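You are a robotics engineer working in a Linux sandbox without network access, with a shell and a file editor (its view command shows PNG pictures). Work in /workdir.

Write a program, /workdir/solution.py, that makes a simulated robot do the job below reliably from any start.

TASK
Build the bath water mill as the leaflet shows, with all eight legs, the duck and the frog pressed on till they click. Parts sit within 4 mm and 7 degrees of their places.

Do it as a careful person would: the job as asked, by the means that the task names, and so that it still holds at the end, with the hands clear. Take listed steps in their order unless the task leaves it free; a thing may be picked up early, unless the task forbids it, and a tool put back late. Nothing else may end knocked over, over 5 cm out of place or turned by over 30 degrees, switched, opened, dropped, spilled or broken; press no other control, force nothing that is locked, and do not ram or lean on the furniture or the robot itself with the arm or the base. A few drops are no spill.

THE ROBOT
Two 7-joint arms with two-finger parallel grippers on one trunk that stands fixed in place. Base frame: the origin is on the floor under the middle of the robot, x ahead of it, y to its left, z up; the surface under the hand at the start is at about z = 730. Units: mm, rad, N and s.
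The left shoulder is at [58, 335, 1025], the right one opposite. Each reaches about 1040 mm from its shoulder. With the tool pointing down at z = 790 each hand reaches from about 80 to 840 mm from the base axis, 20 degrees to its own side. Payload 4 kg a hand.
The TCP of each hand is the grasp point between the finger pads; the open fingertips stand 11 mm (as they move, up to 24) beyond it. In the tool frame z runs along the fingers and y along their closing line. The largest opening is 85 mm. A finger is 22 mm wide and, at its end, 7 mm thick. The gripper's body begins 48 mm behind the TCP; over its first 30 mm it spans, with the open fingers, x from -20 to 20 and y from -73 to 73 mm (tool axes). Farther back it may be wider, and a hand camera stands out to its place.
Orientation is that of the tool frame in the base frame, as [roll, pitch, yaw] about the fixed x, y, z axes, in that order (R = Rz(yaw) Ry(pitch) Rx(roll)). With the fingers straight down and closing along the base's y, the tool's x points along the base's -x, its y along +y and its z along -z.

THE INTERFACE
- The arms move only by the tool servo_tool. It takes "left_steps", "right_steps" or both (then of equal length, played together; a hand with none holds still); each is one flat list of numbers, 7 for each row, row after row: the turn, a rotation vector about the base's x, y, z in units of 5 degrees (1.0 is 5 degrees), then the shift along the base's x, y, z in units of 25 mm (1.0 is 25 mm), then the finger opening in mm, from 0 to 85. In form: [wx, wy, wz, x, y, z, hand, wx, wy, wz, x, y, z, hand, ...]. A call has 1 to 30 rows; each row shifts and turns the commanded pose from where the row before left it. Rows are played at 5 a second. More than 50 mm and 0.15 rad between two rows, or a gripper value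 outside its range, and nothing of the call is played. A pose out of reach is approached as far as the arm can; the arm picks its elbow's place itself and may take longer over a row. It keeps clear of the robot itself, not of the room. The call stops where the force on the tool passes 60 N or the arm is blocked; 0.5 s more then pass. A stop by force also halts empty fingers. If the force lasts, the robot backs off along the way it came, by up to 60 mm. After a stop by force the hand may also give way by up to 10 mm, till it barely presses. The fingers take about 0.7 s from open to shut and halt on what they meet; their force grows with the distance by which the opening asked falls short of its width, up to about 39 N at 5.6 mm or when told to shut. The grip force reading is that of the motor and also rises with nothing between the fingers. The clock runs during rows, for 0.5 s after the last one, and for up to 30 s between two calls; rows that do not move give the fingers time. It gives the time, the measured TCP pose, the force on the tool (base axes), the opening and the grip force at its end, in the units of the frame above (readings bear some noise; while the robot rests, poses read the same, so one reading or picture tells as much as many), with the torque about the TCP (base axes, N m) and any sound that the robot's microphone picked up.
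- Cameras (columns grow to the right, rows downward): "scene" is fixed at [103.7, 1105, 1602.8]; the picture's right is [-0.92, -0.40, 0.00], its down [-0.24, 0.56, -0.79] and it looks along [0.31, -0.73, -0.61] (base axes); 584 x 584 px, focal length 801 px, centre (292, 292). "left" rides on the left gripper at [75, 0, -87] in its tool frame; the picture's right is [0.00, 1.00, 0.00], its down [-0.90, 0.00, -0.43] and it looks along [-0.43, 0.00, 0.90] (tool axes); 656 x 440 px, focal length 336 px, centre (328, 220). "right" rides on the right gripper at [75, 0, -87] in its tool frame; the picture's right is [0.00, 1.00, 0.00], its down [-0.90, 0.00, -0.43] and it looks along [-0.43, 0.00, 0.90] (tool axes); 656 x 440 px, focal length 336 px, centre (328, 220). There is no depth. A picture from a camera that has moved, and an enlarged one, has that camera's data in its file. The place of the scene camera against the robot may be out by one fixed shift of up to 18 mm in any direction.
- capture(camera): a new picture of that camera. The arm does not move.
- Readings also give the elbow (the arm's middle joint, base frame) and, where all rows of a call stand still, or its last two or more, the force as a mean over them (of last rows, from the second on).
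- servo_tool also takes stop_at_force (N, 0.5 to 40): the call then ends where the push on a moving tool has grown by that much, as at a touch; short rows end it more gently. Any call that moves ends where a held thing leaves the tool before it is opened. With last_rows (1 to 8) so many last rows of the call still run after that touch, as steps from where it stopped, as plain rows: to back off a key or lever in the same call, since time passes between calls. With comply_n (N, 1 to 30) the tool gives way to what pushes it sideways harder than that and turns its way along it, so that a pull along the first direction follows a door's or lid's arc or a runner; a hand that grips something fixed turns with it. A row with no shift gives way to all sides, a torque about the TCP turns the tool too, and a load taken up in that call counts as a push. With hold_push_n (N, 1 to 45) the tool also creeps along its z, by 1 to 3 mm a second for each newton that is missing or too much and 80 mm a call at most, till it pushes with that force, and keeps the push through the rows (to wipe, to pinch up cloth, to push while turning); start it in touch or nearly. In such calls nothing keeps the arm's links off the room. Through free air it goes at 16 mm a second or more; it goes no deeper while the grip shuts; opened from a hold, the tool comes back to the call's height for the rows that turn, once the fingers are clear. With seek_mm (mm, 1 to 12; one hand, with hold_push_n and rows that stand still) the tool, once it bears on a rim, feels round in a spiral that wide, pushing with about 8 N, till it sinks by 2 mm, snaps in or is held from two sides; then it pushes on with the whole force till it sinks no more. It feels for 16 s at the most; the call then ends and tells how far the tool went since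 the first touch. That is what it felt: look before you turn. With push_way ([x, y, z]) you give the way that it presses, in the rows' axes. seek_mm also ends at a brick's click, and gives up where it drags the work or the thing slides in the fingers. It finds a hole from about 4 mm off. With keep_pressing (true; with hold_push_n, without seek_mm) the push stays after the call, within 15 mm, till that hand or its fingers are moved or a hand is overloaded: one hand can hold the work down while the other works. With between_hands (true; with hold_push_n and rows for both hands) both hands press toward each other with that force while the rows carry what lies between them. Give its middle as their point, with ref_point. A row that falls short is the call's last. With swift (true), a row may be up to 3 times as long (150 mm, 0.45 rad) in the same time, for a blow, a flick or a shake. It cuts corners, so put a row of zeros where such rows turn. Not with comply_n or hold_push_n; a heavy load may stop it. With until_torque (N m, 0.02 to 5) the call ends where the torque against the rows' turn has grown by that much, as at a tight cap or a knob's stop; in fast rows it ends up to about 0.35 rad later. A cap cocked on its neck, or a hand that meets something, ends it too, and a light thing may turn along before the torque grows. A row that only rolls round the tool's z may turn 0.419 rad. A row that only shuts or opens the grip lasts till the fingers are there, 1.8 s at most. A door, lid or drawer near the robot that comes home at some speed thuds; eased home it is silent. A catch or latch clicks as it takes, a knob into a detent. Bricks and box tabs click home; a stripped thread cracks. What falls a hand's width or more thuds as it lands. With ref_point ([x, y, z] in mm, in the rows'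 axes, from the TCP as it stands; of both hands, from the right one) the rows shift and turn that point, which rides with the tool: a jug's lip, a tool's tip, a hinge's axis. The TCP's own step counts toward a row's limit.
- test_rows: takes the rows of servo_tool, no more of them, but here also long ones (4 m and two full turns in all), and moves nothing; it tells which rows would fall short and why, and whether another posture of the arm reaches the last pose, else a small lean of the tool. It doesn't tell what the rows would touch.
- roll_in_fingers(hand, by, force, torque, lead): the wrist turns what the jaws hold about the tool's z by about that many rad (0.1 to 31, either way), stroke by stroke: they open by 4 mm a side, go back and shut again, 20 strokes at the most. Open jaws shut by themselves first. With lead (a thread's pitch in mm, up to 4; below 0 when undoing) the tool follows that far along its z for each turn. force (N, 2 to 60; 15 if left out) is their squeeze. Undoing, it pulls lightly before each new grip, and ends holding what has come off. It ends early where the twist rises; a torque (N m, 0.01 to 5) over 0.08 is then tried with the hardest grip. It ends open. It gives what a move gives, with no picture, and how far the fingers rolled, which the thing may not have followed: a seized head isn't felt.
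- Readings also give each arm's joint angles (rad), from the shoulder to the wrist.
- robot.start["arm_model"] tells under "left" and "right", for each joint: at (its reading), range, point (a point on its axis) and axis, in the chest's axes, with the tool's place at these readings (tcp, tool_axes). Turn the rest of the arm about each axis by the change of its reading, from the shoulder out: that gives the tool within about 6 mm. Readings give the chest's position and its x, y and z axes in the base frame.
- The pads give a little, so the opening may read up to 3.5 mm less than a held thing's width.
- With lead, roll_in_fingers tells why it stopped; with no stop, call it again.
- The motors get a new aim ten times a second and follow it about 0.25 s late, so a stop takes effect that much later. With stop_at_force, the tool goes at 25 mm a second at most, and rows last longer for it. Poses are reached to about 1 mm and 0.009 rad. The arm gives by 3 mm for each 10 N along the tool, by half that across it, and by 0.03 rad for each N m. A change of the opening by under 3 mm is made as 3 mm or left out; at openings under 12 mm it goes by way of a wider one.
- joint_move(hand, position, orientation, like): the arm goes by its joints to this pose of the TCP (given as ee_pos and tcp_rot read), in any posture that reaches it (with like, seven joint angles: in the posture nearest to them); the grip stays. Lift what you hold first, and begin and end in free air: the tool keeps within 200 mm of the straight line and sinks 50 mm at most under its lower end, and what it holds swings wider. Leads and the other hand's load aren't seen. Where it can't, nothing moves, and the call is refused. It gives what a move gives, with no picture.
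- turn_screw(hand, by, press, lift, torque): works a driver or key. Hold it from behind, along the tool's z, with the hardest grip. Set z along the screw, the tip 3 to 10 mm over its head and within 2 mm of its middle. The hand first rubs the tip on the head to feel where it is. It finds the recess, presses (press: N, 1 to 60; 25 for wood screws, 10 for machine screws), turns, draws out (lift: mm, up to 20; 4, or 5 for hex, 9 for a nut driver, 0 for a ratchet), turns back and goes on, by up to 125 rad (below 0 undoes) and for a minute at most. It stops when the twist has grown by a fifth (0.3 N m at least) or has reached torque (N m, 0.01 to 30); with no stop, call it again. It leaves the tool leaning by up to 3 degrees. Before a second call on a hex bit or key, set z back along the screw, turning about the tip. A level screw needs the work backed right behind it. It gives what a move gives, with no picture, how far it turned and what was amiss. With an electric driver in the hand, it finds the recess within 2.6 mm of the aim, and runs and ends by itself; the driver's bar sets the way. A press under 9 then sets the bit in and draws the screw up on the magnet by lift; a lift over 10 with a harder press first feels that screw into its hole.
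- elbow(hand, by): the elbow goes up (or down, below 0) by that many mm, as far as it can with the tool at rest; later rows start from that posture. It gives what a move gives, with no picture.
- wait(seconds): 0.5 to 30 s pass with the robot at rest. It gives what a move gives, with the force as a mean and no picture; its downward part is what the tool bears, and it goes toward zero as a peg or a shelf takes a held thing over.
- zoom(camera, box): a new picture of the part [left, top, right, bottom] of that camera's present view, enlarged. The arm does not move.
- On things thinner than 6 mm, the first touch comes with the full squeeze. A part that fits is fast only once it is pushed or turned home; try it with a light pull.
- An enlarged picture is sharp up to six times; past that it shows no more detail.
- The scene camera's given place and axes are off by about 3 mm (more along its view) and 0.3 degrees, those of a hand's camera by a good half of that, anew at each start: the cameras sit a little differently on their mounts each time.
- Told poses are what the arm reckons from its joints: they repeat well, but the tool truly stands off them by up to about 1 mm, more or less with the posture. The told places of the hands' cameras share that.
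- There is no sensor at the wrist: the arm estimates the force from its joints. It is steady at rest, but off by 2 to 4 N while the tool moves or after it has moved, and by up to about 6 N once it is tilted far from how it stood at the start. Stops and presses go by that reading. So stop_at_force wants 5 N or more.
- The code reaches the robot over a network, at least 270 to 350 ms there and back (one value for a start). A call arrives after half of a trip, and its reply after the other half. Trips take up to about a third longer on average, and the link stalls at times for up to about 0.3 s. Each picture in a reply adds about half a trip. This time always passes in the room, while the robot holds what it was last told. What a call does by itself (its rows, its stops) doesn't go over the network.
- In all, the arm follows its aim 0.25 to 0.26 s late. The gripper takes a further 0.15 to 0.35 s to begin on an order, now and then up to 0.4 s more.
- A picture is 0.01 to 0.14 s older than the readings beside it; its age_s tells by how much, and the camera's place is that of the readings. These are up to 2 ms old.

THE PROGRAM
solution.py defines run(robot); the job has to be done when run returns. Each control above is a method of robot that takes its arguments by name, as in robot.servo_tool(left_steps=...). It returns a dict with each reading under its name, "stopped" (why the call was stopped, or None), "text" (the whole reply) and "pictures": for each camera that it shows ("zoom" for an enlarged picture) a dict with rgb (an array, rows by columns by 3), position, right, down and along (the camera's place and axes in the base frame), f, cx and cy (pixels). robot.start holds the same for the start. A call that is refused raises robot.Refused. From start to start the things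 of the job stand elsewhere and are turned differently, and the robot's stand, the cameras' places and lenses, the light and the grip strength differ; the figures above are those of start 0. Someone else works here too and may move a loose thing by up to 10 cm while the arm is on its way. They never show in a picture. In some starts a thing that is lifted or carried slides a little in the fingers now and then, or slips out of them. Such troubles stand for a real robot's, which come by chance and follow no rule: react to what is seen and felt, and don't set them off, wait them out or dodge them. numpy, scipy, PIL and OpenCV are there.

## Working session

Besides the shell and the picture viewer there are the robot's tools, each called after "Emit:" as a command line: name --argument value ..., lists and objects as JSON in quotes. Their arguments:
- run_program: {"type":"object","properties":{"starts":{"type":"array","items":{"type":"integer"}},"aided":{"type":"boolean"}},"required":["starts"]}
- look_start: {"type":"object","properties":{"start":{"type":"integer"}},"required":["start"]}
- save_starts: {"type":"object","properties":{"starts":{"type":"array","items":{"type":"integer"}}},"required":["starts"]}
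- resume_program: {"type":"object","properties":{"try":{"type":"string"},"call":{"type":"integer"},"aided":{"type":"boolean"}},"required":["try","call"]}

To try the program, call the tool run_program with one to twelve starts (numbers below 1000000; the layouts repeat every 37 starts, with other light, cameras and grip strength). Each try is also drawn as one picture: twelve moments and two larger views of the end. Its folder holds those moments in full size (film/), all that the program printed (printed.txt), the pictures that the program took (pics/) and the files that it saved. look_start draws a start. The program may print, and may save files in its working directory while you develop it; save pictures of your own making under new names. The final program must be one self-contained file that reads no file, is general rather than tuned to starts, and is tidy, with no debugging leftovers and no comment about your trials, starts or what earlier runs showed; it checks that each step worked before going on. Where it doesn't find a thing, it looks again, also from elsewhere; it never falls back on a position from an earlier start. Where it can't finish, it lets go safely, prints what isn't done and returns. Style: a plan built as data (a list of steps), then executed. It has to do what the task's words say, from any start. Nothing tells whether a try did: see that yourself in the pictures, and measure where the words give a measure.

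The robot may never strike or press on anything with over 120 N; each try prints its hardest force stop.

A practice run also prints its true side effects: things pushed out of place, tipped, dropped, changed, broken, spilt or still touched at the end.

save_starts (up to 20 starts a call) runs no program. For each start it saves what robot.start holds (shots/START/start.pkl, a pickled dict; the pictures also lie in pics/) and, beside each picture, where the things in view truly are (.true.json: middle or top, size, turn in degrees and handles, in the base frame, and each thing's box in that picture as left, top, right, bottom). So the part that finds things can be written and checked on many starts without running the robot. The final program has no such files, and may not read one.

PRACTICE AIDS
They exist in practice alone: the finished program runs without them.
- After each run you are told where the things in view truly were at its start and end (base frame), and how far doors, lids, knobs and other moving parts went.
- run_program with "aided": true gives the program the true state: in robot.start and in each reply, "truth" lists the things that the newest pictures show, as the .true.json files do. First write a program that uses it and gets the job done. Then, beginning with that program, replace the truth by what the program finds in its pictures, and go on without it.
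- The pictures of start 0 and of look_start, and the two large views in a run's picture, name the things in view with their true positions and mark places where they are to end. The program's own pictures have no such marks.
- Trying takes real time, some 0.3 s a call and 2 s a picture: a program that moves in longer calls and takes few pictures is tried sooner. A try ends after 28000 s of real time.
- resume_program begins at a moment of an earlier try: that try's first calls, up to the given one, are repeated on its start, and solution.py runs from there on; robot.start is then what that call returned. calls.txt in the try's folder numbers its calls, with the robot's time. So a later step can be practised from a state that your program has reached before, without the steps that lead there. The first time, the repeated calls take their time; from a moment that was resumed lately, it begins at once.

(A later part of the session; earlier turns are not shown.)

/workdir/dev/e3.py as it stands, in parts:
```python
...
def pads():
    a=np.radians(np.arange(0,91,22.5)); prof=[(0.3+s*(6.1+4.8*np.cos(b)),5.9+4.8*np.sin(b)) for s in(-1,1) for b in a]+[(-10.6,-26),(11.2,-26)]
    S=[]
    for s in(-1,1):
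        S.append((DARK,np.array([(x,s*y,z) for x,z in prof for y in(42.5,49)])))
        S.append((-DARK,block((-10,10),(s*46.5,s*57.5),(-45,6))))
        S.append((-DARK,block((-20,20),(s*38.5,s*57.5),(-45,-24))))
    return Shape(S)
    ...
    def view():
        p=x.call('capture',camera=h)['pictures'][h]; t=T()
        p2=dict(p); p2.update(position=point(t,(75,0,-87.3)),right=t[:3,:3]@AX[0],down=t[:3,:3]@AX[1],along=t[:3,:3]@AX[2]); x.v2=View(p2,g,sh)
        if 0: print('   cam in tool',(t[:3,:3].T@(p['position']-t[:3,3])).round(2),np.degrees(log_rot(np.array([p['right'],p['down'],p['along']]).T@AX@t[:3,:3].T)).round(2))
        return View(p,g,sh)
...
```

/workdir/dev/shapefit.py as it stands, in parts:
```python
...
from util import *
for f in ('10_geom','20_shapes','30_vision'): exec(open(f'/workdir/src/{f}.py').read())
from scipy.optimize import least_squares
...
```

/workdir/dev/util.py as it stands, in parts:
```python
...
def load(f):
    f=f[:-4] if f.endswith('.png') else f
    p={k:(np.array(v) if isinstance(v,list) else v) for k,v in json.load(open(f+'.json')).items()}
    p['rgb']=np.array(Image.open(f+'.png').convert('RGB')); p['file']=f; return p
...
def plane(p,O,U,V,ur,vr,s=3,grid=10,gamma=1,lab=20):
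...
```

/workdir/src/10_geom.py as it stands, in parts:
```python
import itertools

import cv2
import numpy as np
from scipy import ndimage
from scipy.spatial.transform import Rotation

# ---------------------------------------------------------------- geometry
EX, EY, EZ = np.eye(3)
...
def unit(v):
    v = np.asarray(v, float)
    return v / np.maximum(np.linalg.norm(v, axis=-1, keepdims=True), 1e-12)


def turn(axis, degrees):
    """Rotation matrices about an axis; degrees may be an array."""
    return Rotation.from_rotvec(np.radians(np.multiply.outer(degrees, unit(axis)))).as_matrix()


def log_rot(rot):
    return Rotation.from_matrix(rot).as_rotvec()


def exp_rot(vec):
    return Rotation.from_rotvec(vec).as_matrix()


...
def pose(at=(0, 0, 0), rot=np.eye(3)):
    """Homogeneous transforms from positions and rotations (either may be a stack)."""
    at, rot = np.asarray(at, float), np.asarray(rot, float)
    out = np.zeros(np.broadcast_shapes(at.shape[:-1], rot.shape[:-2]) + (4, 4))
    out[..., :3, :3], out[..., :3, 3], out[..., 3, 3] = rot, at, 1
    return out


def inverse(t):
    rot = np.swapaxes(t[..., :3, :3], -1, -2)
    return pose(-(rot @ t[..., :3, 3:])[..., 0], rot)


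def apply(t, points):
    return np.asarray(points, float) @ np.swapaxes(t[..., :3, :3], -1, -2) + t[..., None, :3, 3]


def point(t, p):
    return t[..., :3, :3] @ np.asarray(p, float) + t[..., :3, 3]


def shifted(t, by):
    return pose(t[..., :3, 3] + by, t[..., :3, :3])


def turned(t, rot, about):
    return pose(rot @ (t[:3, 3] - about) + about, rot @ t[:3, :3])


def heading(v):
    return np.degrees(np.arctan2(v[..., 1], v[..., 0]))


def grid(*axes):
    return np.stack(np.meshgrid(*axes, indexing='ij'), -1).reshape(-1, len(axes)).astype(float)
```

View /workdir/tmp/a.png

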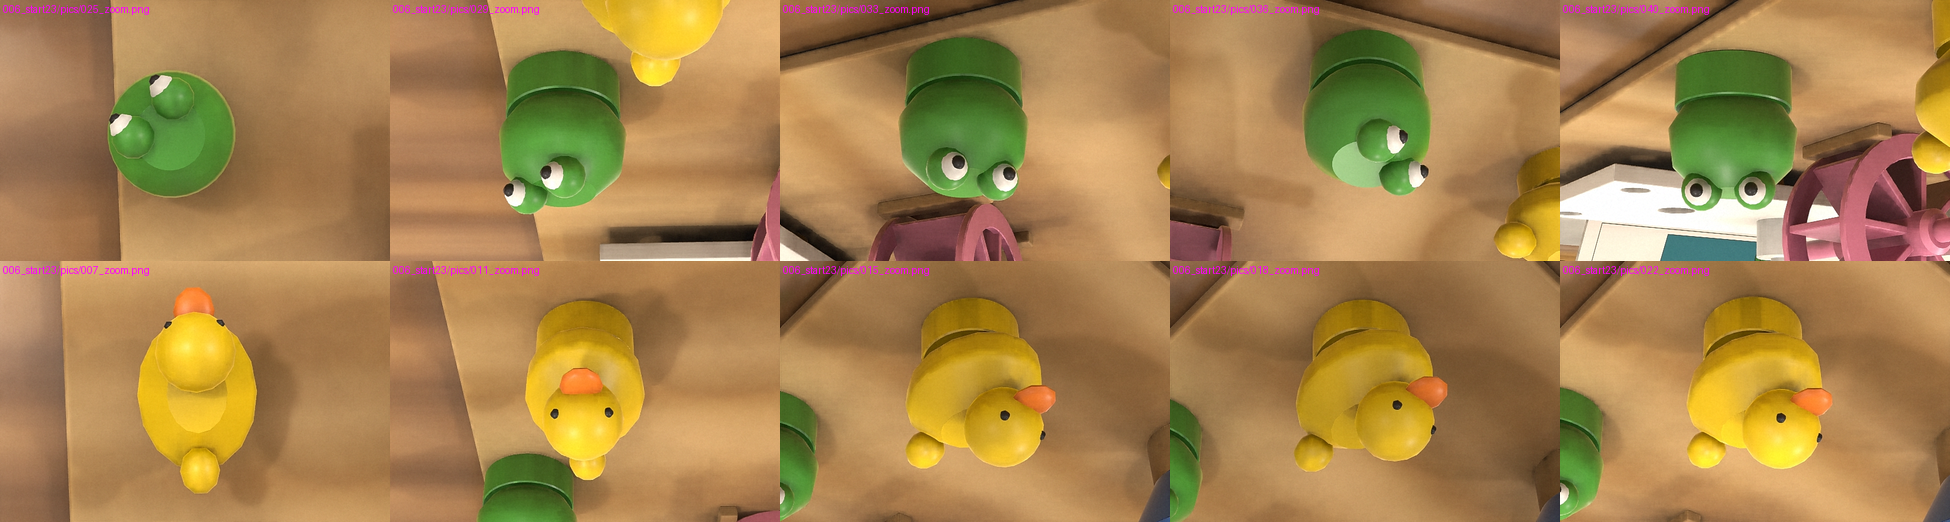

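```bash
cd /workdir; mkdir -p old; cp -r src old/src1; sed -i 's#/workdir/src/#/workdir/old/src1/#' dev/shapefit.py
python - <<'E'
s=open('src/10_geom.py').read()
s=s.replace('''import itertools

import cv2
import numpy as np
from scipy import ndimage
from scipy.spatial.transform import Rotation
''','''import functools
from collections import namedtuple

import cv2
import numpy as np
from scipy import ndimage
from scipy.spatial import ConvexHull
from scipy.spatial.transform import Rotation
''')
s+='''def spins(axis, step):
    return pose(rot=turn(axis, np.arange(0, 360, step)))


def product(a, b):
    """Every transform of a times every transform of b."""
    return (a[:, None] @ b[None]).reshape(-1, 4, 4)


def apart(a, b):
    """Distance (mm) and angle (degrees) between poses."""
    trace = np.sum(a[..., :3, :3] * b[..., :3, :3], (-1, -2))
    return np.linalg.norm(a[..., :3, 3] - b[..., :3, 3], axis=-1), np.degrees(np.arccos(np.clip((trace - 1) / 2, -1, 1)))


'''
open('src/10_geom.py','w').write(s)
E
cat > src/20_shapes.py <<'E'
# ---------------------------------------------------------------- shapes

OTHER, WOOD, TAN, RED, PINK, ORANGE, YELLOW, GREEN, TEAL, BLUE, WHITE, DARK, HIDDEN = range(13)
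Solid = namedtuple('Solid', 'colour corners planes')


def lathe(profile, at=(0, 0, 0), stretch=(1, 1, 1), sides=32):
    """Corners of a convex solid of revolution about z, from (radius, height) pairs."""
    a = np.arange(sides) * 2 * np.pi / sides
    rings = [np.stack([r * np.cos(a), r * np.sin(a), np.full(sides, z)], 1) for r, z in profile]
    return np.concatenate(rings) * stretch + at


def rod(r, z0, z1, x=0, y=0, sides=32):
    return lathe([(r, z0), (r, z1)], (x, y, 0), sides=sides)


def ball(radii, at):
    a = np.radians(np.arange(-81, 82, 18))
    return lathe(zip(np.cos(a), np.sin(a)), at, radii, 16)


def stud(z, x=0, y=0):
    return lathe([(5, -1), (5, 9.4), (3.2, 11.5)], (x, y, z), sides=16)


def solid(colour, corners):
    return Solid(colour, corners, np.unique(ConvexHull(corners).equations.round(5), axis=0))


def beyond(planes, points):
    """How far points lie outside a convex solid (below 0: inside)."""
    return (points @ planes[:, :3].T + planes[:, 3]).max(-1)


def moved(part, t):
    normals = part.planes[:, :3] @ t[:3, :3].T
    return Solid(part.colour, apply(t, part.corners), np.c_[normals, part.planes[:, 3] - normals @ t[:3, 3]])


def skin(part, spacing):
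    """Points all over a convex solid's surface."""
    low, high = part.corners.min(0), part.corners.max(0)
    points = grid(*(np.linspace(a, b, int((b - a) / spacing) + 2) for a, b in zip(low, high)))
    points = points[np.abs(beyond(part.planes, points) - 0.15 * spacing) < 0.6 * spacing]
    for _ in range(3):
        gaps = points @ part.planes[:, :3].T + part.planes[:, 3]
        points = points - part.planes[gaps.argmax(1), :3] * gaps.max(1)[:, None]
    return points


class Shape:
    """Convex solids and round holes. A solid of colour -c hides things like one of c but has no outline."""

    def __init__(self, solids, holes=()):
        self.solids = [s if isinstance(s, Solid) else solid(*s) for s in solids]
        self.holes = list(holes)
        self.corners = np.concatenate([s.corners for s in self.solids])
        self.colour = self.solids[0].colour
        self.middle = (self.corners.min(0) + self.corners.max(0)) / 2
        self.reach = np.linalg.norm(self.corners - self.middle, axis=1).max()

    def beyond(self, points):
        return np.min([beyond(s.planes, points) for s in self.solids], 0)

    @functools.cached_property
    def skin(self):
        return np.concatenate([skin(s, 6) for s in self.solids])


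def joined(members):
    """One shape from (shape, pose) pairs."""
    return Shape([moved(s, t) for shape, t in members for s in shape.solids],
                 [(c, apply(t, top), apply(t, bottom)) for shape, t in members for c, top, bottom in shape.holes])


BASE_TOP, LEG_LENGTH, BEAM_HEIGHT, DECK_THICKNESS, PEDESTAL, HOPPER_STEM, AXLE_SEAT = 16.3, 49.5, 23.2, 6.8, 24.5, 15, 16
SPAN, BEAM_GAP, NOTCH, HOPPER_HOLE, CENTRE_LINE = 95, 36, 42, 58, 20
CORNERS = [(x, y) for x in (-SPAN, SPAN) for y in (-BEAM_GAP, BEAM_GAP)]
FROG_STUD, LETTERING = (-50, -52), grid(np.arange(0, 81, 2), np.arange(-60, -49, 2), [BASE_TOP])


def base_shape():
    slab = np.concatenate([ball((5.6,) * 3, at) for at in grid((-114.4, 114.4), (-69.4, 69.4), (7.6, 10.8))])
    studs = [stud(BASE_TOP, x, y + CENTRE_LINE) for x, y in CORNERS] + [stud(BASE_TOP, *FROG_STUD)]
    return Shape([(TEAL, c) for c in [slab] + studs])


def leg_shape(colour):
    return Shape([(colour, rod(10.5, 0, LEG_LENGTH)), (colour, stud(LEG_LENGTH))])


def beam_shape():
    solids = [grid((-SPAN, SPAN), (-9, 9), (0, 12)), grid((6 - NOTCH, NOTCH - 6), (-9, 9), (0, 23))]
    for side in (-1, 1):
        solids += [grid((side * (NOTCH + 6), side * SPAN), (-9, 9), (0, 23)),
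                   rod(11, 0, BEAM_HEIGHT, side * SPAN), stud(BEAM_HEIGHT, side * SPAN)]
    return Shape([(YELLOW, c) for c in solids])


def wheel_shape(colour):
    solids = [(colour, rod(36, 15.4, 18)), (colour, rod(36, -18, -15.4)), (-colour, rod(35.2, -17, 17)),
              (colour, lathe([(6.5, -25.3), (8, -23.8), (8, 23.8), (6.5, 25.3)], sides=16)),
              (colour, lathe([(3.3, -50), (4, -49.3), (4, 49.3), (3.3, 50)], sides=16))]
    return Shape([(c, corners @ turn(EX, 90)) for c, corners in solids])


def deck_shape():
    holes = [(6, x, y) for x, y in CORNERS] + [(8.75, x, 0) for x in (-HOPPER_HOLE, HOPPER_HOLE)]
    return Shape([(WHITE, grid((-110, 110), (-49, 49), (0, DECK_THICKNESS))), (WHITE, rod(12, 1, PEDESTAL)),
                  (WHITE, stud(PEDESTAL))],
                 [(WHITE, *(lathe([(r, z)], (x, y, 0)) for z in (DECK_THICKNESS, 0))) for r, x, y in holes])


def hopper_shape():
    return Shape([(BLUE, lathe([(11.5, HOPPER_STEM), (27, 40), (27, 52)], sides=40)),
                  (BLUE, lathe([(6, 0), (7.5, 1.8), (7.5, HOPPER_STEM + 1)], sides=20))])


def frog_shape():
    solids = [(GREEN, lathe([(14.3, 12.35), (17.07, 18.5), (16.07, 27.55), (9.05, 35)])), (GREEN, rod(15.8, 0, 11.8))]
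    for y in (-7.03, 7.03):
        white = lathe([(3.6, 0), (3.1, 1.2), (2, 2.2)], sides=16)[:, (2, 0, 1)] + (10.05, y, 35.2)
        solids += [(GREEN, ball((5.36,) * 3, (6.05, y, 35.06))), (WHITE, white)]
    return Shape(solids)


def duck_shape():
    body = lathe([(10.6, 11.65), (15.8, 17.6), (16.25, 24.6), (8.1, 34.1)], stretch=(1.31, 1, 1), sides=16)
    return Shape([(YELLOW, body), (YELLOW, rod(14, 0, 11.2)), (YELLOW, ball((10.23,) * 3, (10.5, 0, 40.2))),
                  (YELLOW, ball((6.05, 5.2, 5.2), (-20.6, 0, 30.3))), (ORANGE, ball((6, 5, 2.8), (21, 0, 38.5)))])


def leg_board_shape():
    pegs = [rod(4.6, 7, 14, x, y, 12) for x in (-84, -28, 28, 84) for y in (-99, -44)]
    return Shape([(TAN, grid((-123, 123), (-128, 128), (0, 8)))] + [(-TAN, c) for c in pegs])


def wheel_board_shape():
    rests = [rod(13, 7, 26, x, -120, 16) for x in (-92, -2)]
    rests += [grid((x - 3, x + 3), (-15, 45), (7, 16)) for x in (-110, -64, 0, 44)]
    return Shape([(TAN, grid((-134.5, 134.5), (-160, 160), (0, 8)))] + [(-TAN, c) for c in rests])


def leaflet_shape():
    return Shape([(WHITE, np.array([(x + d, y, z) for x, z in ((0, 1), (163, 261)) for y in (-196, 196) for d in (0, 3)]))])


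def tip(opening):
    """How far the fingertips stand beyond the TCP."""
    return np.sqrt(57.15 ** 2 - (opening / 2 - 5) ** 2) - 32.1


def pad_corners(y, z):
    arc = np.radians(np.arange(0, 91, 22.5))
    profile = [(6.1 + 4.8 * np.cos(a), 4.8 * np.sin(a) - 4.8) for a in arc] + [(10.9, -37.5)]
    return np.array([(side * x, b, z + c) for side in (-1, 1) for x, c in profile for b in y])


@functools.lru_cache(None)
def gripper(opening, sweep=0):
    """The hand in the tool frame as (solid, coarseness); the fingers include sweep mm of opening a side."""
    y, out, z = opening / 2, opening / 2 + sweep, tip(opening)
    link = [(y + 4, z - 37.5), (out + 31, z - 39), (out + 31, z - 50), (68, -72), (68, -88), (10, -88), (10, -60)]
    finger = [(pad_corners((y, out + 7), z), 1), (grid((-7.5, 7.5), (y + 7, out + 13.5), (z - 39, z - 6.5)), 1),
              (np.array([(x, b, c) for x in (-19.5, 19.5) for b, c in link]), 2)]
    body = [(np.r_[grid((-20, 20), (-20, 20), [-48]), grid((-20, 20), (-42, 42), [-75])], 2),
            (lathe([(22, -78), (37.5, -90), (42, -140)], sides=12), 3), (grid((-54, -30), (-16, 16), (-127, -83)), 3),
            (np.r_[grid((69, 93), (-13, 13), (-111, -85)), grid((45, 80), (-13, 13), [-135])], 3),
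            (grid((30, 80), (-45, 45), (-165, -135)), 4), (lathe([(48, -135), (55, -250), (68, -340)], sides=12), 6)]
    return [(solid(DARK, c * (1, side, 1)), k) for c, k in finger for side in (-1, 1)] + [(solid(DARK, c), k) for c, k in body]


E
cat > src/30_vision.py <<'E'
# ---------------------------------------------------------------- pictures

WOOD_RGB = np.array([134.0, 101.0, 70.0])
HUES = {  # colour: hue from, hue to, least saturation
    WOOD: (12, 31.5, 0.25), TAN: (31.5, 42, 0.33), RED: (-4, 12, 0.4), PINK: (-50, -4, 0.2), ORANGE: (13, 31, 0.67),
    YELLOW: (41.5, 62, 0.52), GREEN: (72, 145, 0.25), TEAL: (168, 203, 0.25), BLUE: (207, 250, 0.28)}
PAINTS, GROUND = (RED, PINK, ORANGE, YELLOW, GREEN, TEAL, BLUE), (OTHER, WOOD, TAN)
MOUNT = pose((75, 0, -87.3), np.array([[0, 1, 0], [-0.9026, 0, -0.4304], [-0.4304, 0, 0.9026]]).T)
Silhouette = namedtuple('Silhouette', 'colour corners normals offsets box faces')
Fit = namedtuple('Fit', 'pose share count drifts')


def wood_gain(picture):
    """Channel gains that give the table top its usual colour."""
    rgb = picture['rgb'][::3, ::3].reshape(-1, 3)
    hsv = cv2.cvtColor(rgb[None], cv2.COLOR_RGB2HSV_FULL)[0]
    wood = rgb[(hsv[:, 0] < 35) & (hsv[:, 1] > 60) & (hsv[:, 1] < 170) & (hsv[:, 2] > 40)]
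    return WOOD_RGB / np.median(wood, 0) if len(wood) > 200 else np.ones(3)


def camera_of(picture):
    return pose(picture['position'], np.array([picture[k] for k in ('right', 'down', 'along')], float).T)


class View:
    """One picture with its camera, and a colour class for each pixel."""

    def __init__(self, picture, camera, gain, dark=0.33):
        self.camera, self.f, self.centre = camera, picture['f'], np.array([picture['cx'], picture['cy']]) - 0.5
        self.rgb = cv2.GaussianBlur(picture['rgb'].astype('f4') * gain.astype('f4'), (0, 0), 0.7)
        self.size = np.array(self.rgb.shape[1::-1])
        h, s, v = cv2.split(cv2.cvtColor(self.rgb / 255, cv2.COLOR_RGB2HSV))
        h = (h + 90) % 360 - 90
        label = np.zeros(h.shape, 'u1')
        for colour, (low, high, least) in HUES.items():
            label[(h >= low) & (h < high) & (s > least)] = colour
        label[(s < 0.24) & (v > 0.5)] = WHITE
        label[((s < 0.3) & (v < dark) & ~np.isin(label, PAINTS)) | (v < 0.06)] = DARK
        self.label = np.pad(label, 1, constant_values=HIDDEN)
        self.known = {}

    def hide(self, solids, where):
        """Marks what these solids cover, apart from painted things, as hidden."""
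        mask = np.zeros(self.label.shape, 'u1')
        for s in silhouettes(solids, where, self):
            cv2.fillConvexPoly(mask, np.clip(self.pixels(s.corners) + 1.5, -2e4, 2e4).astype('i4'), 1)
        mask = cv2.dilate(mask, np.ones((5, 5), 'u1')) > 0
        self.label[mask & ~np.isin(self.label, PAINTS)] = HIDDEN

    def shift(self, by):
        self.camera, self.known = shifted(self.camera, by), {}

    def pixels(self, local):
        return local[..., :2] * (self.f / np.maximum(local[..., 2:], 1e-3)) + self.centre

    def classes(self, uv):
        i = np.clip(uv + 1.5, 0, self.size + 1).astype(int)
        return self.label[i[..., 1], i[..., 0]]

    def at(self, points):
        return self.classes(self.pixels(apply(inverse(self.camera), points)))

    def covers(self, things):
        """The silhouettes of things that may hide others."""
        keys = [(id(t.shape), t.pose.tobytes()) for t in things]
        for key, thing in zip(keys, things):
            if key not in self.known:
                self.known[key] = silhouettes(thing.shape.solids, thing.pose, self)
        return [s for key in keys for s in self.known[key]]


def before_camera(local, near=15.0):
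    """Cuts a convex solid at the camera's near plane."""
    front = local[:, 2] > near
    if front.all() or not front.any():
        return local[front]
    a, b = local[front][:, None], local[~front][None]
    cut = a + (b - a) * (a[..., 2:] - near) / (a[..., 2:] - b[..., 2:])
    return np.concatenate([local[front], cut.reshape(-1, 3)])


def silhouette(view, colour, local, faces=None):
    """A convex solid's outline: its corners (camera frame) and the outward normals and offsets of its sides."""
    uv = view.pixels(local)
    order = cv2.convexHull(uv.astype('f4'), returnPoints=False)[:, 0]
    side = uv[np.roll(order, -1)] - uv[order]
    normals = unit(side[:, ::-1] * (1, -1))
    return Silhouette(colour, local[order], normals, np.sum(normals * uv[order], 1), (uv.min(0), uv.max(0)), faces)


def silhouettes(solids, where, view):
    to_camera, found = inverse(view.camera) @ where, []
    for part in solids:
        part = moved(part, to_camera)
        local = before_camera(part.corners)
        if len(local) > 2:
            found.append(silhouette(view, part.colour, local, part.planes[part.planes[:, 3] > 0]))
    return [s for s in found if (s.box[1] > 0).all() and (s.box[0] < view.size).all()]


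def along(outer, spacing):
    """Evenly spaced points on a silhouette, with its normals there."""
    side = np.roll(outer.corners, -1, 0) - outer.corners
    length = np.linalg.norm(side, axis=1) + 1e-9
    ends = np.cumsum(length)
    at = np.arange(spacing / 2, ends[-1], spacing)
    i = np.searchsorted(ends, at)
    return outer.corners[i] + side[i] * (1 - (ends[i] - at) / length[i])[:, None], outer.normals[i]


def uncovered(view, local, normal, colours, covers, alike=True):
    """Which outline points are neither behind a cover nor (with alike) against one of their own colour."""
    uv = view.pixels(local) + 2 * normal
    keep = np.all((uv > 5) & (uv < view.size - 6), 1) & (view.classes(uv) != HIDDEN)
    if not covers:
        return keep
    boxes = np.array([c.box for c in covers])
    near = np.all((uv > boxes[:, :1] - 2) & (uv < boxes[:, 1:] + 2), -1)
    for k in np.flatnonzero((near & keep).any(1)):
        cover, test = covers[k], np.flatnonzero(near[k] & keep)
        outside = (uv[test] @ cover.normals.T - cover.offsets).max(1, initial=-1)
        same = (colours[test] == abs(cover.colour)) & alike
        keep[test[same & (outside < 0)]] = False
        test = test[~same & (outside < 1)]
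        if len(test):
            keep[test] = (local[test] @ cover.faces[:, :3].T + cover.faces[:, 3]).max(1, initial=-9) > -0.3
    return keep


def outline(shape, where, view, covers=()):
    """The visible points of a shape's outline: camera-frame points, outward normals in the picture, colours."""
    spacing = np.clip(shape.reach / 22, 1.2, 3.0)
    own = silhouettes(shape.solids, where, view)
    found = [(*along(s, spacing), s.colour) for s in own if s.colour > 0]
    if not found:
        return np.zeros((0, 3)), np.zeros((0, 2)), np.zeros(0, int)
    local, normal = np.concatenate([f[0] for f in found]), np.concatenate([f[1] for f in found])
    colours = np.concatenate([np.full(len(f[0]), f[2]) for f in found])
    covers = own + list(covers)
    keep = uncovered(view, local, normal, colours, covers)
    pieces = [(local[keep], normal[keep], colours[keep])]
    to_camera = inverse(view.camera) @ where
    for colour, top, bottom in shape.holes:
        top, bottom = apply(to_camera, top), apply(to_camera, bottom)
        if min(top[:, 2].min(), bottom[:, 2].min()) > 15:
            rim, out = along(silhouette(view, colour, top), spacing / 2)
            far = silhouette(view, colour, bottom)
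            colours = np.full(len(rim), colour)
            keep = ((view.pixels(rim) - 2 * out) @ far.normals.T - far.offsets).max(1) < -2
            keep &= uncovered(view, rim, -out, colours, covers, alike=False)
            pieces.append((rim[keep], -out[keep], colours[keep]))
    return [np.concatenate(column) for column in zip(*pieces)]


def find_edges(view, uv, normal, colours, reach):
    """How many pixels outward the colour's edge lies from each point (NaN: none within reach)."""
    t = np.arange(-reach - 3, reach + 4)
    seen = view.classes(uv[:, None] + t[:, None] * normal[:, None])
    inside = np.cumsum(seen == colours[:, None], 1)
    inside = np.pad(inside, ((0, 0), (1, 0)))
    step = (2 * inside[:, 3:-3] - inside[:, :-6] - inside[:, 6:]) / 3
    at = t[2:-3] + 0.5
    best = np.argmax(np.where(step > 0.6, step - 0.6 * np.abs(at) / reach, -9), 1)
    rows = np.arange(len(uv))
    outside = seen[rows, best + 5]
    valid = (step[rows, best] > 0.6) & (outside != HIDDEN) & ((outside != DARK) | (colours == WHITE))
    fine = at[best][:, None] + np.arange(-3, 3.1, 0.5)
    spots = (uv[:, None] + fine[..., None] * normal[:, None]).astype('f4')
    rgb = cv2.remap(view.rgb, spots[..., 0], spots[..., 1], cv2.INTER_LINEAR, borderMode=cv2.BORDER_REPLICATE)
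    way = unit(rgb[:, :2].mean(1) - rgb[:, -2:].mean(1))
    slope = np.maximum(np.sum((rgb[:, :-2] - rgb[:, 2:]) * way[:, None], -1), 0)
    slope = np.maximum(slope - 0.35 * slope.max(1, keepdims=True), 0) + 1e-6
    return np.where(valid, np.sum(slope * fine[:, 1:-1], 1) / slope.sum(1), np.nan)


def edge_terms(shape, where, view, covers, reach_mm):
    """The outline's misses in mm, their derivatives by a turn and a shift, pixel sizes, and its point count."""
    local, normal, colours = outline(shape, where, view, covers)
    if len(local) == 0:
        return np.zeros(0), np.zeros((0, 6)), np.zeros(0), 0
    scale = local[:, 2] / view.f
    reach = int(np.clip(reach_mm / np.median(scale), 2.5, 70))
    miss = find_edges(view, view.pixels(local), normal, colours, reach) * scale
    ok = ~np.isnan(miss)
    local, normal = local[ok], normal[ok]
    way = np.c_[normal, -np.sum(normal * local[:, :2], 1) / local[:, 2]] @ view.camera[:3, :3].T
    arm = apply(view.camera, local) - point(where, shape.middle)
    return miss[ok], np.c_[np.cross(arm, way), way], scale[ok], len(ok)


COARSE, FINE = (9, 6, 4, 2.5, 1.5, 1, 0.8), (3, 2, 1.2, 0.8)
FREE = (30, 30, 30, 30, 30, 30)
FLAT = (0.1, 0.1, 20, 30, 30, 0.3)


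def fit(shape, start, views, others=(), spread=FREE, reaches=COARSE, prior=None, slack=0.8):
    """Moves a shape until its outline lies on its colours' edges; tells which share of the outline then does.

    spread: how far (degrees about, mm along the base axes) it is expected to be from the prior pose.
    slack: how far (mm) each view may be out sideways; these drifts are estimated along with the pose.
    """
    where, prior = start, start if prior is None else prior
    stiff = 1 / (np.array(spread) * np.repeat([np.pi / 180, 1], 3)) ** 2
    covers = [v.covers(others) for v in views]
    sights = [0.012 * (point(start, shape.middle) - v.camera[:3, 3]) for v in views]
    firm = [np.linalg.inv(slack ** 2 * np.eye(3) + np.outer(s, s)) for s in sights]
    drifts = np.zeros((len(views), 3))
    for reach in reaches:
        terms = [edge_terms(shape, shifted(where, d), v, c, reach) for v, c, d in zip(views, covers, drifts)]
        terms = [(miss + slope[:, 3:] @ d, slope, scale, n) for (miss, slope, scale, n), d in zip(terms, drifts)]
        off = np.r_[log_rot(prior[:3, :3] @ where[:3, :3].T), point(prior, shape.middle) - point(where, shape.middle)]
        move = np.zeros(6)
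        for band in (1.0, 0.25, 0.1):
            lhs, rhs, parts = np.diag(stiff), stiff * off, []
            for (miss, slope, scale, _), drift, hold in zip(terms, drifts, firm):
                rest = miss - slope @ move - slope[:, 3:] @ drift
                noise = 0.5 * scale + 0.06
                weight = 1 / (1 + (rest / np.maximum(band * reach, noise)) ** 2) ** 2
                weight /= 4 * noise ** 2 + (0.4 * max(reach - 1.5, 0)) ** 2
                h, g = slope.T @ (slope * weight[:, None]), slope.T @ (weight * miss)
                give = np.linalg.inv(h[3:, 3:] + hold)
                lhs, rhs = lhs + h - h[:, 3:] @ give @ h[3:], rhs + g - h[:, 3:] @ give @ g[3:]
                parts.append((give, h, g))
            move = np.linalg.solve(lhs, rhs)
            drifts = [give @ (g[3:] - h[3:] @ move) for give, h, g in parts]
        where = shifted(turned(where, exp_rot(move[:3]), point(where, shape.middle)), move[3:])
    hits = sum(np.sum(np.abs(miss - slope @ move - slope[:, 3:] @ d) < np.maximum(0.6, 0.9 * scale))
               for (miss, slope, scale, _), d in zip(terms, drifts))
    count = sum(t[3] for t in terms)
    return Fit(where, hits / (count + 5), count, drifts)


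def camera_mount(picture):
    """Where a hand camera truly sits in the tool frame, from how it sees its own open finger pads."""
    solids = []
    for side in (-1, 1):
        solids += [(DARK, pad_corners((side * 42.5, side * 49), 10.7) + (0.3, 0, 0)),
                   (-DARK, grid((-10, 10), (side * 46.5, side * 57.5), (-45, 6))),
                   (-DARK, grid((-20, 20), (side * 38.5, side * 57.5), (-45, -24)))]
    found = fit(Shape(solids), pose(), [View(picture, MOUNT, wood_gain(picture), dark=0.58)],
                spread=(0.01, 0.01, 0.01, 3, 3, 3), reaches=(5, 3, 2, 1, 0.8, 0.8), slack=0.01, depth=0)
    return shifted(MOUNT, -found.pose[:3, 3])


E
python - <<'E'
s=open('/workdir/src/30_vision.py').read()
s=s.replace("prior=None, slack=0.8):","prior=None, slack=0.8, depth=0.012):").replace("sights = [0.012 * (","sights = [depth * (")
s=s.replace("    slack: how far (mm) each view may be out sideways; these drifts are estimated along with the pose.","    slack, depth: how far each view may be out, sideways (mm) and along its sight (as a share of the distance);\n    these drifts are estimated along with the pose.")
open('/workdir/src/30_vision.py','w').write(s)
E
cat > dev/lib.py <<'E'
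import sys,time; sys.path.insert(0,'/workdir/dev')
from util import *
for f in sorted(glob.glob('/workdir/src/*.py')): exec(compile(open(f).read(),f,'exec'))
np.set_printoptions(suppress=True,precision=2,linewidth=180)
PAL=np.array([(90,90,90),(90,60,40),(190,160,110),(255,0,0),(255,130,220),(255,130,0),(255,255,0),(0,220,0),(0,200,200),(0,0,255),(255,255,255),(0,0,0),(60,0,90)],'u1')
def mkview(p,gain,mount,w=85):
    tool=camera_of(p)@inverse(MOUNT); v=View(p,tool@mount,gain); v.hide([s for s,k in gripper(w)[:8]],tool); return v
def survey_views(s):
    d=glob.glob(f'/workdir/runs/0[01][0-9]_start{s}/truth.json')[-1][:-10]; out=[]
    for h in('left','right'):
        fs=sorted(glob.glob(d+f'pics/*_{h}.png')); p0=load(fs[0]); g,m=wood_gain(p0),camera_mount(p0)
        out+=[mkview(load(f),g,m) for f in fs]
    tr={}
    for t in json.load(open(d+'truth.json')):
        for x in t: tr[(x['name'],*x['centre'])]=x
    return out,list(tr.values())
def draw(v,items,lab=False,others=()):
    im=(PAL[v.label[1:-1,1:-1]] if lab else np.clip(v.rgb,0,255).astype('u1')).copy()
    for sh,T in items:
        l,n,c=outline(sh,T,v,v.covers(others))
        for u in v.pixels(l): cv2.circle(im,(int(u[0]*16),int(u[1]*16)),12,(255,0,255),-1,cv2.LINE_AA,4)
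    return im
def tile(ims,cols,out='/workdir/tmp/a.png',w=None):
    if w: ims=[cv2.resize(i,(w,int(i.shape[0]*w/i.shape[1])),interpolation=cv2.INTER_AREA) for i in ims]
    H=max(i.shape[0] for i in ims);W=max(i.shape[1] for i in ims); S=np.zeros((H*((len(ims)+cols-1)//cols),W*cols,3),'u1')
    for k,i in enumerate(ims): S[k//cols*H:k//cols*H+i.shape[0],k%cols*W:k%cols*W+i.shape[1]]=i
    Image.fromarray(S).save(out)
def rpy(T): return Rotation.from_matrix(T[:3,:3]).as_euler('xyz',degrees=True).round(1)
E
cat > dev/t1.py <<'E'
from lib import *
d='/workdir/runs/006_start23/pics/'; p0=load(d+'000_right'); g,m=wood_gain(p0),camera_mount(p0); print(m[:3,3])
V=lambda ns:[mkview(load(glob.glob(d+f'{n:03d}_*.png')[0]),g,m) for n in ns]
vs=V([25,29,33,36,40]); F=frog_shape(); D=duck_shape()
t=time.time(); fs=[fit(F,pose([518,-430,738],turn(EZ,y)),vs,spread=(3,3,30,30,30,2)) for y in range(0,360,45)]; print(time.time()-t)
for f in fs: print(f.pose[:3,3],rpy(f.pose),round(f.share,2))
f=max(fs,key=lambda f:f.share); print(np.array(f.drifts))
v2=V([7,11,15,18,22]); e=fit(D,pose([444,-409,738],turn(EZ,182)),v2); print(e.pose[:3,3],rpy(e.pose),e.share)
tile([draw(v,[(F,shifted(f.pose,x))])[40:400,150:510] for v,x in zip(vs,f.drifts)]+[draw(v,[(D,shifted(e.pose,x))])[40:400,150:510] for v,x in zip(v2,e.drifts)],5)
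E
cd dev; python t1.py
```

```text
[ 74.6    0.11 -86.84]
0.5654571056365967
[ 517.57 -428.27  738.5 ] [ -0.1  -0.2 -11.9] 0.68
[ 517.54 -428.25  738.42] [-0.1 -0.1 33.5] 0.68
[ 517.52 -428.27  738.47] [  0.    0.1 100.5] 0.67
[ 517.48 -428.29  738.44] [  0.2  -0.  145.5] 0.69
[ 517.53 -428.26  738.44] [   0.1   -0.  -161. ] 0.68
[ 517.46 -428.29  738.45] [  -0.    -0.3 -136.1] 0.82
[ 517.54 -428.27  738.47] [  0.1  -0.1 -90.4] 0.67
[ 517.51 -428.28  738.48] [ -0.1  -0.1 -57.3] 0.7
[[ 0.41 -0.43 -0.2 ]
 [-0.06  0.06 -0.19]
 [-0.23  0.49 -0.12]
 [-0.    0.24 -0.02]
 [-0.16 -0.07  0.14]]
[ 444.02 -407.32  738.53] [  -0.2    0.3 -178. ] 0.9704697986577181
```

View /workdir/tmp/a.png

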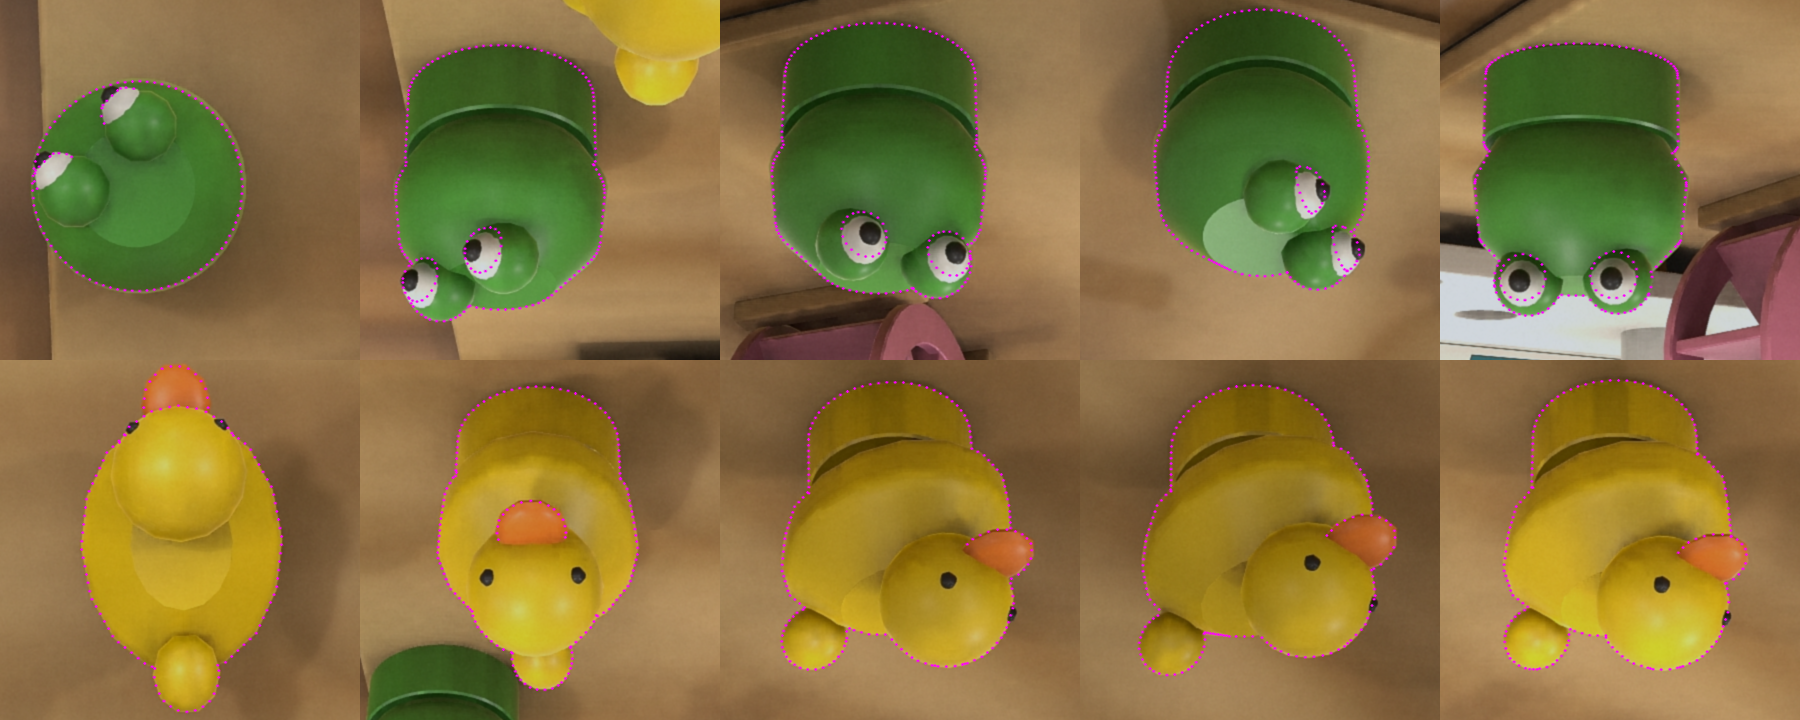

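```bash
cd /workdir; cat > src/35_search.py <<'E'
# ---------------------------------------------------------------- finding things

RANDOM = np.random.default_rng(0)


def spread_out(points, count):
    """An evenly spread choice of points."""
    chosen, gap = [], np.full(len(points), np.inf)
    for _ in range(count):
        chosen.append(points[gap.argmax()])
        gap = np.minimum(gap, np.linalg.norm(points - chosen[-1], axis=1))
    return np.array(chosen)


@functools.lru_cache(None)
def probes(shape):
    """Points inside a shape and points round it."""
    low, high = shape.corners.min(0) - 10, np.minimum(shape.corners.max(0) + 10, (np.inf, np.inf, 75))
    points = RANDOM.uniform(low, high, (12000, 3))
    gap = Shape([s for s in shape.solids if abs(s.colour) == shape.colour]).beyond(points)
    inner = gap < min(0, gap.min() + 6, np.median(gap[gap < 0]) + 0.5)
    return spread_out(points[inner], 50), spread_out(points[(gap > 5) & (gap < 9)], 50)


class Votes:
    """What colour a set of views sees at each point of a lattice over the table."""
    STEP, LOW, SPREAD = 4.0, np.array([170.0, -620.0, TABLE - 2]), (860, 1360)

    def __init__(self, views, height):
        self.size = (np.array([*self.SPREAD, height]) / self.STEP).astype(int)
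        self.points = (grid(*map(np.arange, self.size)) * self.STEP + self.LOW).astype('f4')
        self.labels = np.stack([v.at(self.points) for v in views])
        self.seen = np.maximum(np.sum(self.labels != HIDDEN, 0, dtype='u1'), 2)
        self.open = np.ones(self.size, bool)
        self.open[[0, -1]] = self.open[:, [0, -1]] = self.open[:, :, [0, -1]] = False

    def share(self, *colours):
        return (np.sum(np.isin(self.labels, colours), 0, dtype='u1') / self.seen.astype('f4')).reshape(self.size)

    def table(self):
        """The corners of the part of the table top that is in view."""
        wood = ndimage.binary_opening(self.share(WOOD, TAN, *PAINTS)[:, :, 1] > 0.7, iterations=2)
        patches = ndimage.label(wood)[0]
        cells = np.argwhere(patches == np.bincount(patches[wood], minlength=1).argmax())
        corners = cells[ConvexHull(cells).vertices] * self.STEP + self.LOW[:2]
        return solid(WOOD, np.array([(*c, z) for c in corners for z in (0, 3000)]))

    def keep_over(self, table):
        self.open &= (beyond(table.planes, self.points[::self.size[2]]) < 35).reshape(*self.size[:2], 1)

    def strike_out(self, shape, where, margin=3):
        near = np.flatnonzero(np.abs(self.points - point(where, shape.middle).astype('f4')).max(1) < shape.reach + margin)
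        near = near[self.open.flat[near]]
        self.open.flat[near[shape.beyond(apply(inverse(where), self.points[near])) < margin]] = False

    def guesses(self, kind, count):
        """Poses at which a kind's shape is filled with its colour and not surrounded by it, best first."""
        inner, outer = probes(kind.shape)
        support = (self.share(kind.shape.colour) ** 2 * self.open).ravel()
        strong = np.flatnonzero(support > 0.3)
        if len(strong) < 10:
            return []
        spots, weights = np.r_[inner, outer].astype('f4'), np.repeat([1 / len(inner), -0.5 / len(outer)], 50)
        strides = np.array([self.size[1] * self.size[2], self.size[2], 1])

        def score(poses):
            cells = apply((pose(0.5 - self.LOW / self.STEP, np.eye(3) / self.STEP) @ poses).astype('f4'), spots)
            return support[np.clip(cells.astype('i4'), 0, self.size - 1) @ strides] @ weights

        n = 12000
        rot = turn(EZ, RANDOM.uniform(*kind.headings, n))
        tumbled = RANDOM.random(n) < kind.tumbled
        rot[tumbled] = Rotation.random(n, RANDOM).as_matrix()[tumbled]
        at = self.points[RANDOM.choice(strong, n)] - (rot @ inner[RANDOM.integers(50, size=n), :, None])[..., 0]
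        loose = np.array([1, 1, 1, 1, 1, 1] if kind.tumbled else [0, 0, 1, 1, 1, 0])
        at[:, 2] = at[:, 2] if kind.tumbled else TABLE
        poses = pose(at, rot)
        poses = poses[np.argsort(-score(poses))[:50]]
        for size in np.geomspace(np.clip(kind.shape.reach / 8, 5, 16), 1.2, 12):
            steps = RANDOM.normal(size=(len(poses), 24, 6)) * loose * size * np.repeat([1.2 / kind.shape.reach, 1], 3)
            steps[:, 0] = 0
            rot = exp_rot(steps[..., :3].reshape(-1, 3)).reshape(-1, 24, 3, 3) @ poses[:, None, :3, :3]
            tries = pose(point(poses, kind.shape.middle)[:, None] + steps[..., 3:] - rot @ kind.shape.middle, rot)
            scores = score(tries)
            poses = tries[np.arange(len(tries)), scores.argmax(1)]
        chosen = []
        for where in poses[np.argsort(-scores.max(1))]:
            if len(chosen) < count and not any(kind.alike(where, other, 8, 30) for other in chosen):
                chosen.append(where)
        return chosen


def seeing(views, shape, where):
    """The views that show some of a shape."""
    spots = apply(where, probes(shape)[0])
    return [v for v in views if np.mean(v.at(spots) != HIDDEN) > 0.15]


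def refine(kind, where, views, others, reaches=COARSE):
    """The best outline fit near a pose, also trying the ways round that look much the same."""
    views = seeing(views, kind.shape, where)
    spread = FREE if kind.tumbled else FLAT
    first = fit(kind.shape, where, views, others, spread, reaches)
    if first.share < 0.25:
        return first
    return max([first] + [fit(kind.shape, first.pose @ t, views, others, spread, COARSE[1:]) for t in kind.lookalikes],
               key=lambda f: f.share)


def search(kind, votes, views, others):
    """The best fit of a kind of thing anywhere in the views, or None."""
    best = None
    for where in votes.guesses(kind, 8):
        found = refine(kind, where, views, others)
        if found.count > 30 and (best is None or found.share > best.share):
            best = found
        if best and best.share > kind.sure:
            break
    return best if best and best.share > kind.sure / 2 else None


def front_forward(where, views):
    """Turns the base's pose round if its lettering is on the other side."""
    ways = [where, where @ pose(rot=turn(EZ, 180))]
    return max(ways, key=lambda t: sum(np.sum(v.at(apply(t, LETTERING)) == WHITE) for v in views))


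E
cat > src/33_kinds.py <<'E'
# ---------------------------------------------------------------- kinds of things

ONCE, HALF_TURNS, ROUND = pose()[None], spins(EZ, 180), spins(EZ, 15)


class Kind:
    """What is known about a kind of thing."""

    def __init__(self, name, shape, twins=ONCE, lookalikes=(), tumbled=0.0, headings=(0, 360), sure=0.8):
        self.name, self.shape = name, shape
        self.twins = twins  # turns that leave it the same
        self.lookalikes = lookalikes  # turns that leave its outline much the same
        self.tumbled = tumbled  # how likely it is not to stand upright; 0: it lies flat on the table
        self.headings, self.sure = headings, sure

    def alike(self, a, b, mm, degrees):
        far = np.linalg.norm(point(a, self.shape.middle) - point(b, self.shape.middle))
        return far < mm and apart(a @ self.twins, b)[1].min() < degrees


class Thing:
    def __init__(self, kind, where=None):
        self.kind, self.shape, self.pose = kind, kind.shape, where


def leg_kind(name, colour):
    return Kind(name, leg_shape(colour), ROUND, [pose((0, 0, LEG_LENGTH), turn(EX, 180))], 0.9)


def wheel_kind(name, colour):
    return Kind(name, wheel_shape(colour), product(HALF_TURNS, spins(EY, 15)), tumbled=0.3)


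LEAFLET = Kind('leaflet', leaflet_shape(), headings=(-30, 30), sure=0.6)
LEG_BOARD = Kind('leg board', leg_board_shape(), headings=(-125, -55), sure=0.5)
WHEEL_BOARD = Kind('wheel board', wheel_board_shape(), headings=(-125, -55), sure=0.5)
BASE = Kind('base', base_shape(), HALF_TURNS)
RED_LEG, GREEN_LEG = leg_kind('red leg', RED), leg_kind('green leg', GREEN)
BEAM = Kind('beam', beam_shape(), HALF_TURNS, tumbled=0.2)
ORANGE_WHEEL, PINK_WHEEL = wheel_kind('orange wheel', ORANGE), wheel_kind('pink wheel', PINK)
DECK = Kind('deck', deck_shape(), HALF_TURNS, tumbled=0.1, sure=0.7)
HOPPER = Kind('hopper', hopper_shape(), ROUND, tumbled=0.7)
FROG = Kind('frog', frog_shape(), lookalikes=spins(EZ, 40)[1:], tumbled=0.7, sure=0.75)
DUCK = Kind('duck', duck_shape(), tumbled=0.8)


E
cat > dev/t2.py <<'E'
from lib import *
KS=[LEAFLET,BASE,WHEEL_BOARD,LEG_BOARD,DECK,ORANGE_WHEEL,PINK_WHEEL,BEAM,BEAM,HOPPER,HOPPER,DUCK]+[RED_LEG]*4+[GREEN_LEG]*4+[FROG]
ims=[]
for s in map(int,sys.argv[1:]):
    views,truth=survey_views(s); t0=time.time()
    votes=Votes(views,92); tab=votes.table(); votes.keep_over(tab); t1=time.time()
    things=[]; line=[]
    for k in KS:
        t=time.time(); f=search(k,votes,views,things)
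        if f is None: line.append(f'{k.name}:NONE'); continue
        T=front_forward(f.pose,views) if k is BASE else f.pose
        things.append(Thing(k,T)); votes.strike_out(k.shape,T)
        c=point(T,k.shape.middle); c2=[x for x in truth if all(w in x['name'] for w in k.name.split())and 'board' not in k.name]
        e=''
        if c2:
            x=min(c2,key=lambda x:np.linalg.norm(x['centre']-c)); e=f" e{np.linalg.norm(x['centre']-c):.1f}"
            if k is BASE: e+=f" y{(heading(T[:3,0])-x['yaw']+180)%360-180:.1f}"
        line.append(f'{k.name[:7]}:{f.share:.2f}{e} {time.time()-t:.1f}s')
    print(s,f'votes {t1-t0:.1f} all {time.time()-t0:.1f} edge {tab.corners[:,0].min()}',' | '.join(line))
    pickle.dump(([(t.kind.name,t.pose) for t in things],tab.corners),open(f'/workdir/tmp/world{s}.pkl','wb'))
    ims+=[draw(views[i],[(t.shape,t.pose) for t in things],others=things) for i in(2,6,9)]
tile(ims[:6],3)
E
cd dev; python t2.py 0 8
```

```text
0 votes 0.9 all 14.1 edge 378.0 leaflet:0.79 0.2s | base:0.92 e1.3 y0.1 0.7s | wheel b:0.39 1.0s | leg board:NONE | deck:0.37 e411.6 0.6s | orange :0.79 e2.3 0.9s | pink wh:0.65 e1.4 0.7s | beam:0.86 e1.9 0.5s | beam:0.70 e1.8 1.0s | hopper:0.71 e1.4 0.5s | hopper:NONE | duck:0.43 0.6s | red leg:0.92 e0.9 0.3s | red leg:0.93 e11.3 0.2s | red leg:0.90 e0.5 0.3s | red leg:0.91 e1.5 0.2s | green l:0.91 e1.2 0.3s | green l:0.91 e1.4 0.3s | green l:0.93 e0.8 0.2s | green l:0.85 e1.2 0.3s | frog:0.85 3.2s
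8 votes 0.8 all 11.7 edge 430.0 leaflet:0.68 0.2s | base:0.90 e1.5 y-0.1 0.6s | wheel b:0.46 1.1s | leg boa:0.43 1.1s | deck:NONE | orange :0.83 e1.8 0.3s | pink wh:0.70 e3.3 0.8s | beam:0.88 e1.2 0.4s | beam:0.89 e1.0 0.5s | hopper:0.74 e2.6 0.6s | hopper:0.63 e8.6 0.5s | duck:0.83 0.4s | red leg:0.85 e1.5 0.4s | red leg:0.86 e0.8 0.4s | red leg:0.88 e0.8 0.7s | red leg:0.84 e3.2 0.5s | green l:0.91 e1.0 0.3s | green l:0.95 e0.8 0.3s | green l:0.87 e1.6 0.3s | green l:0.88 e1.5 0.3s | frog:0.75 0.9s
```

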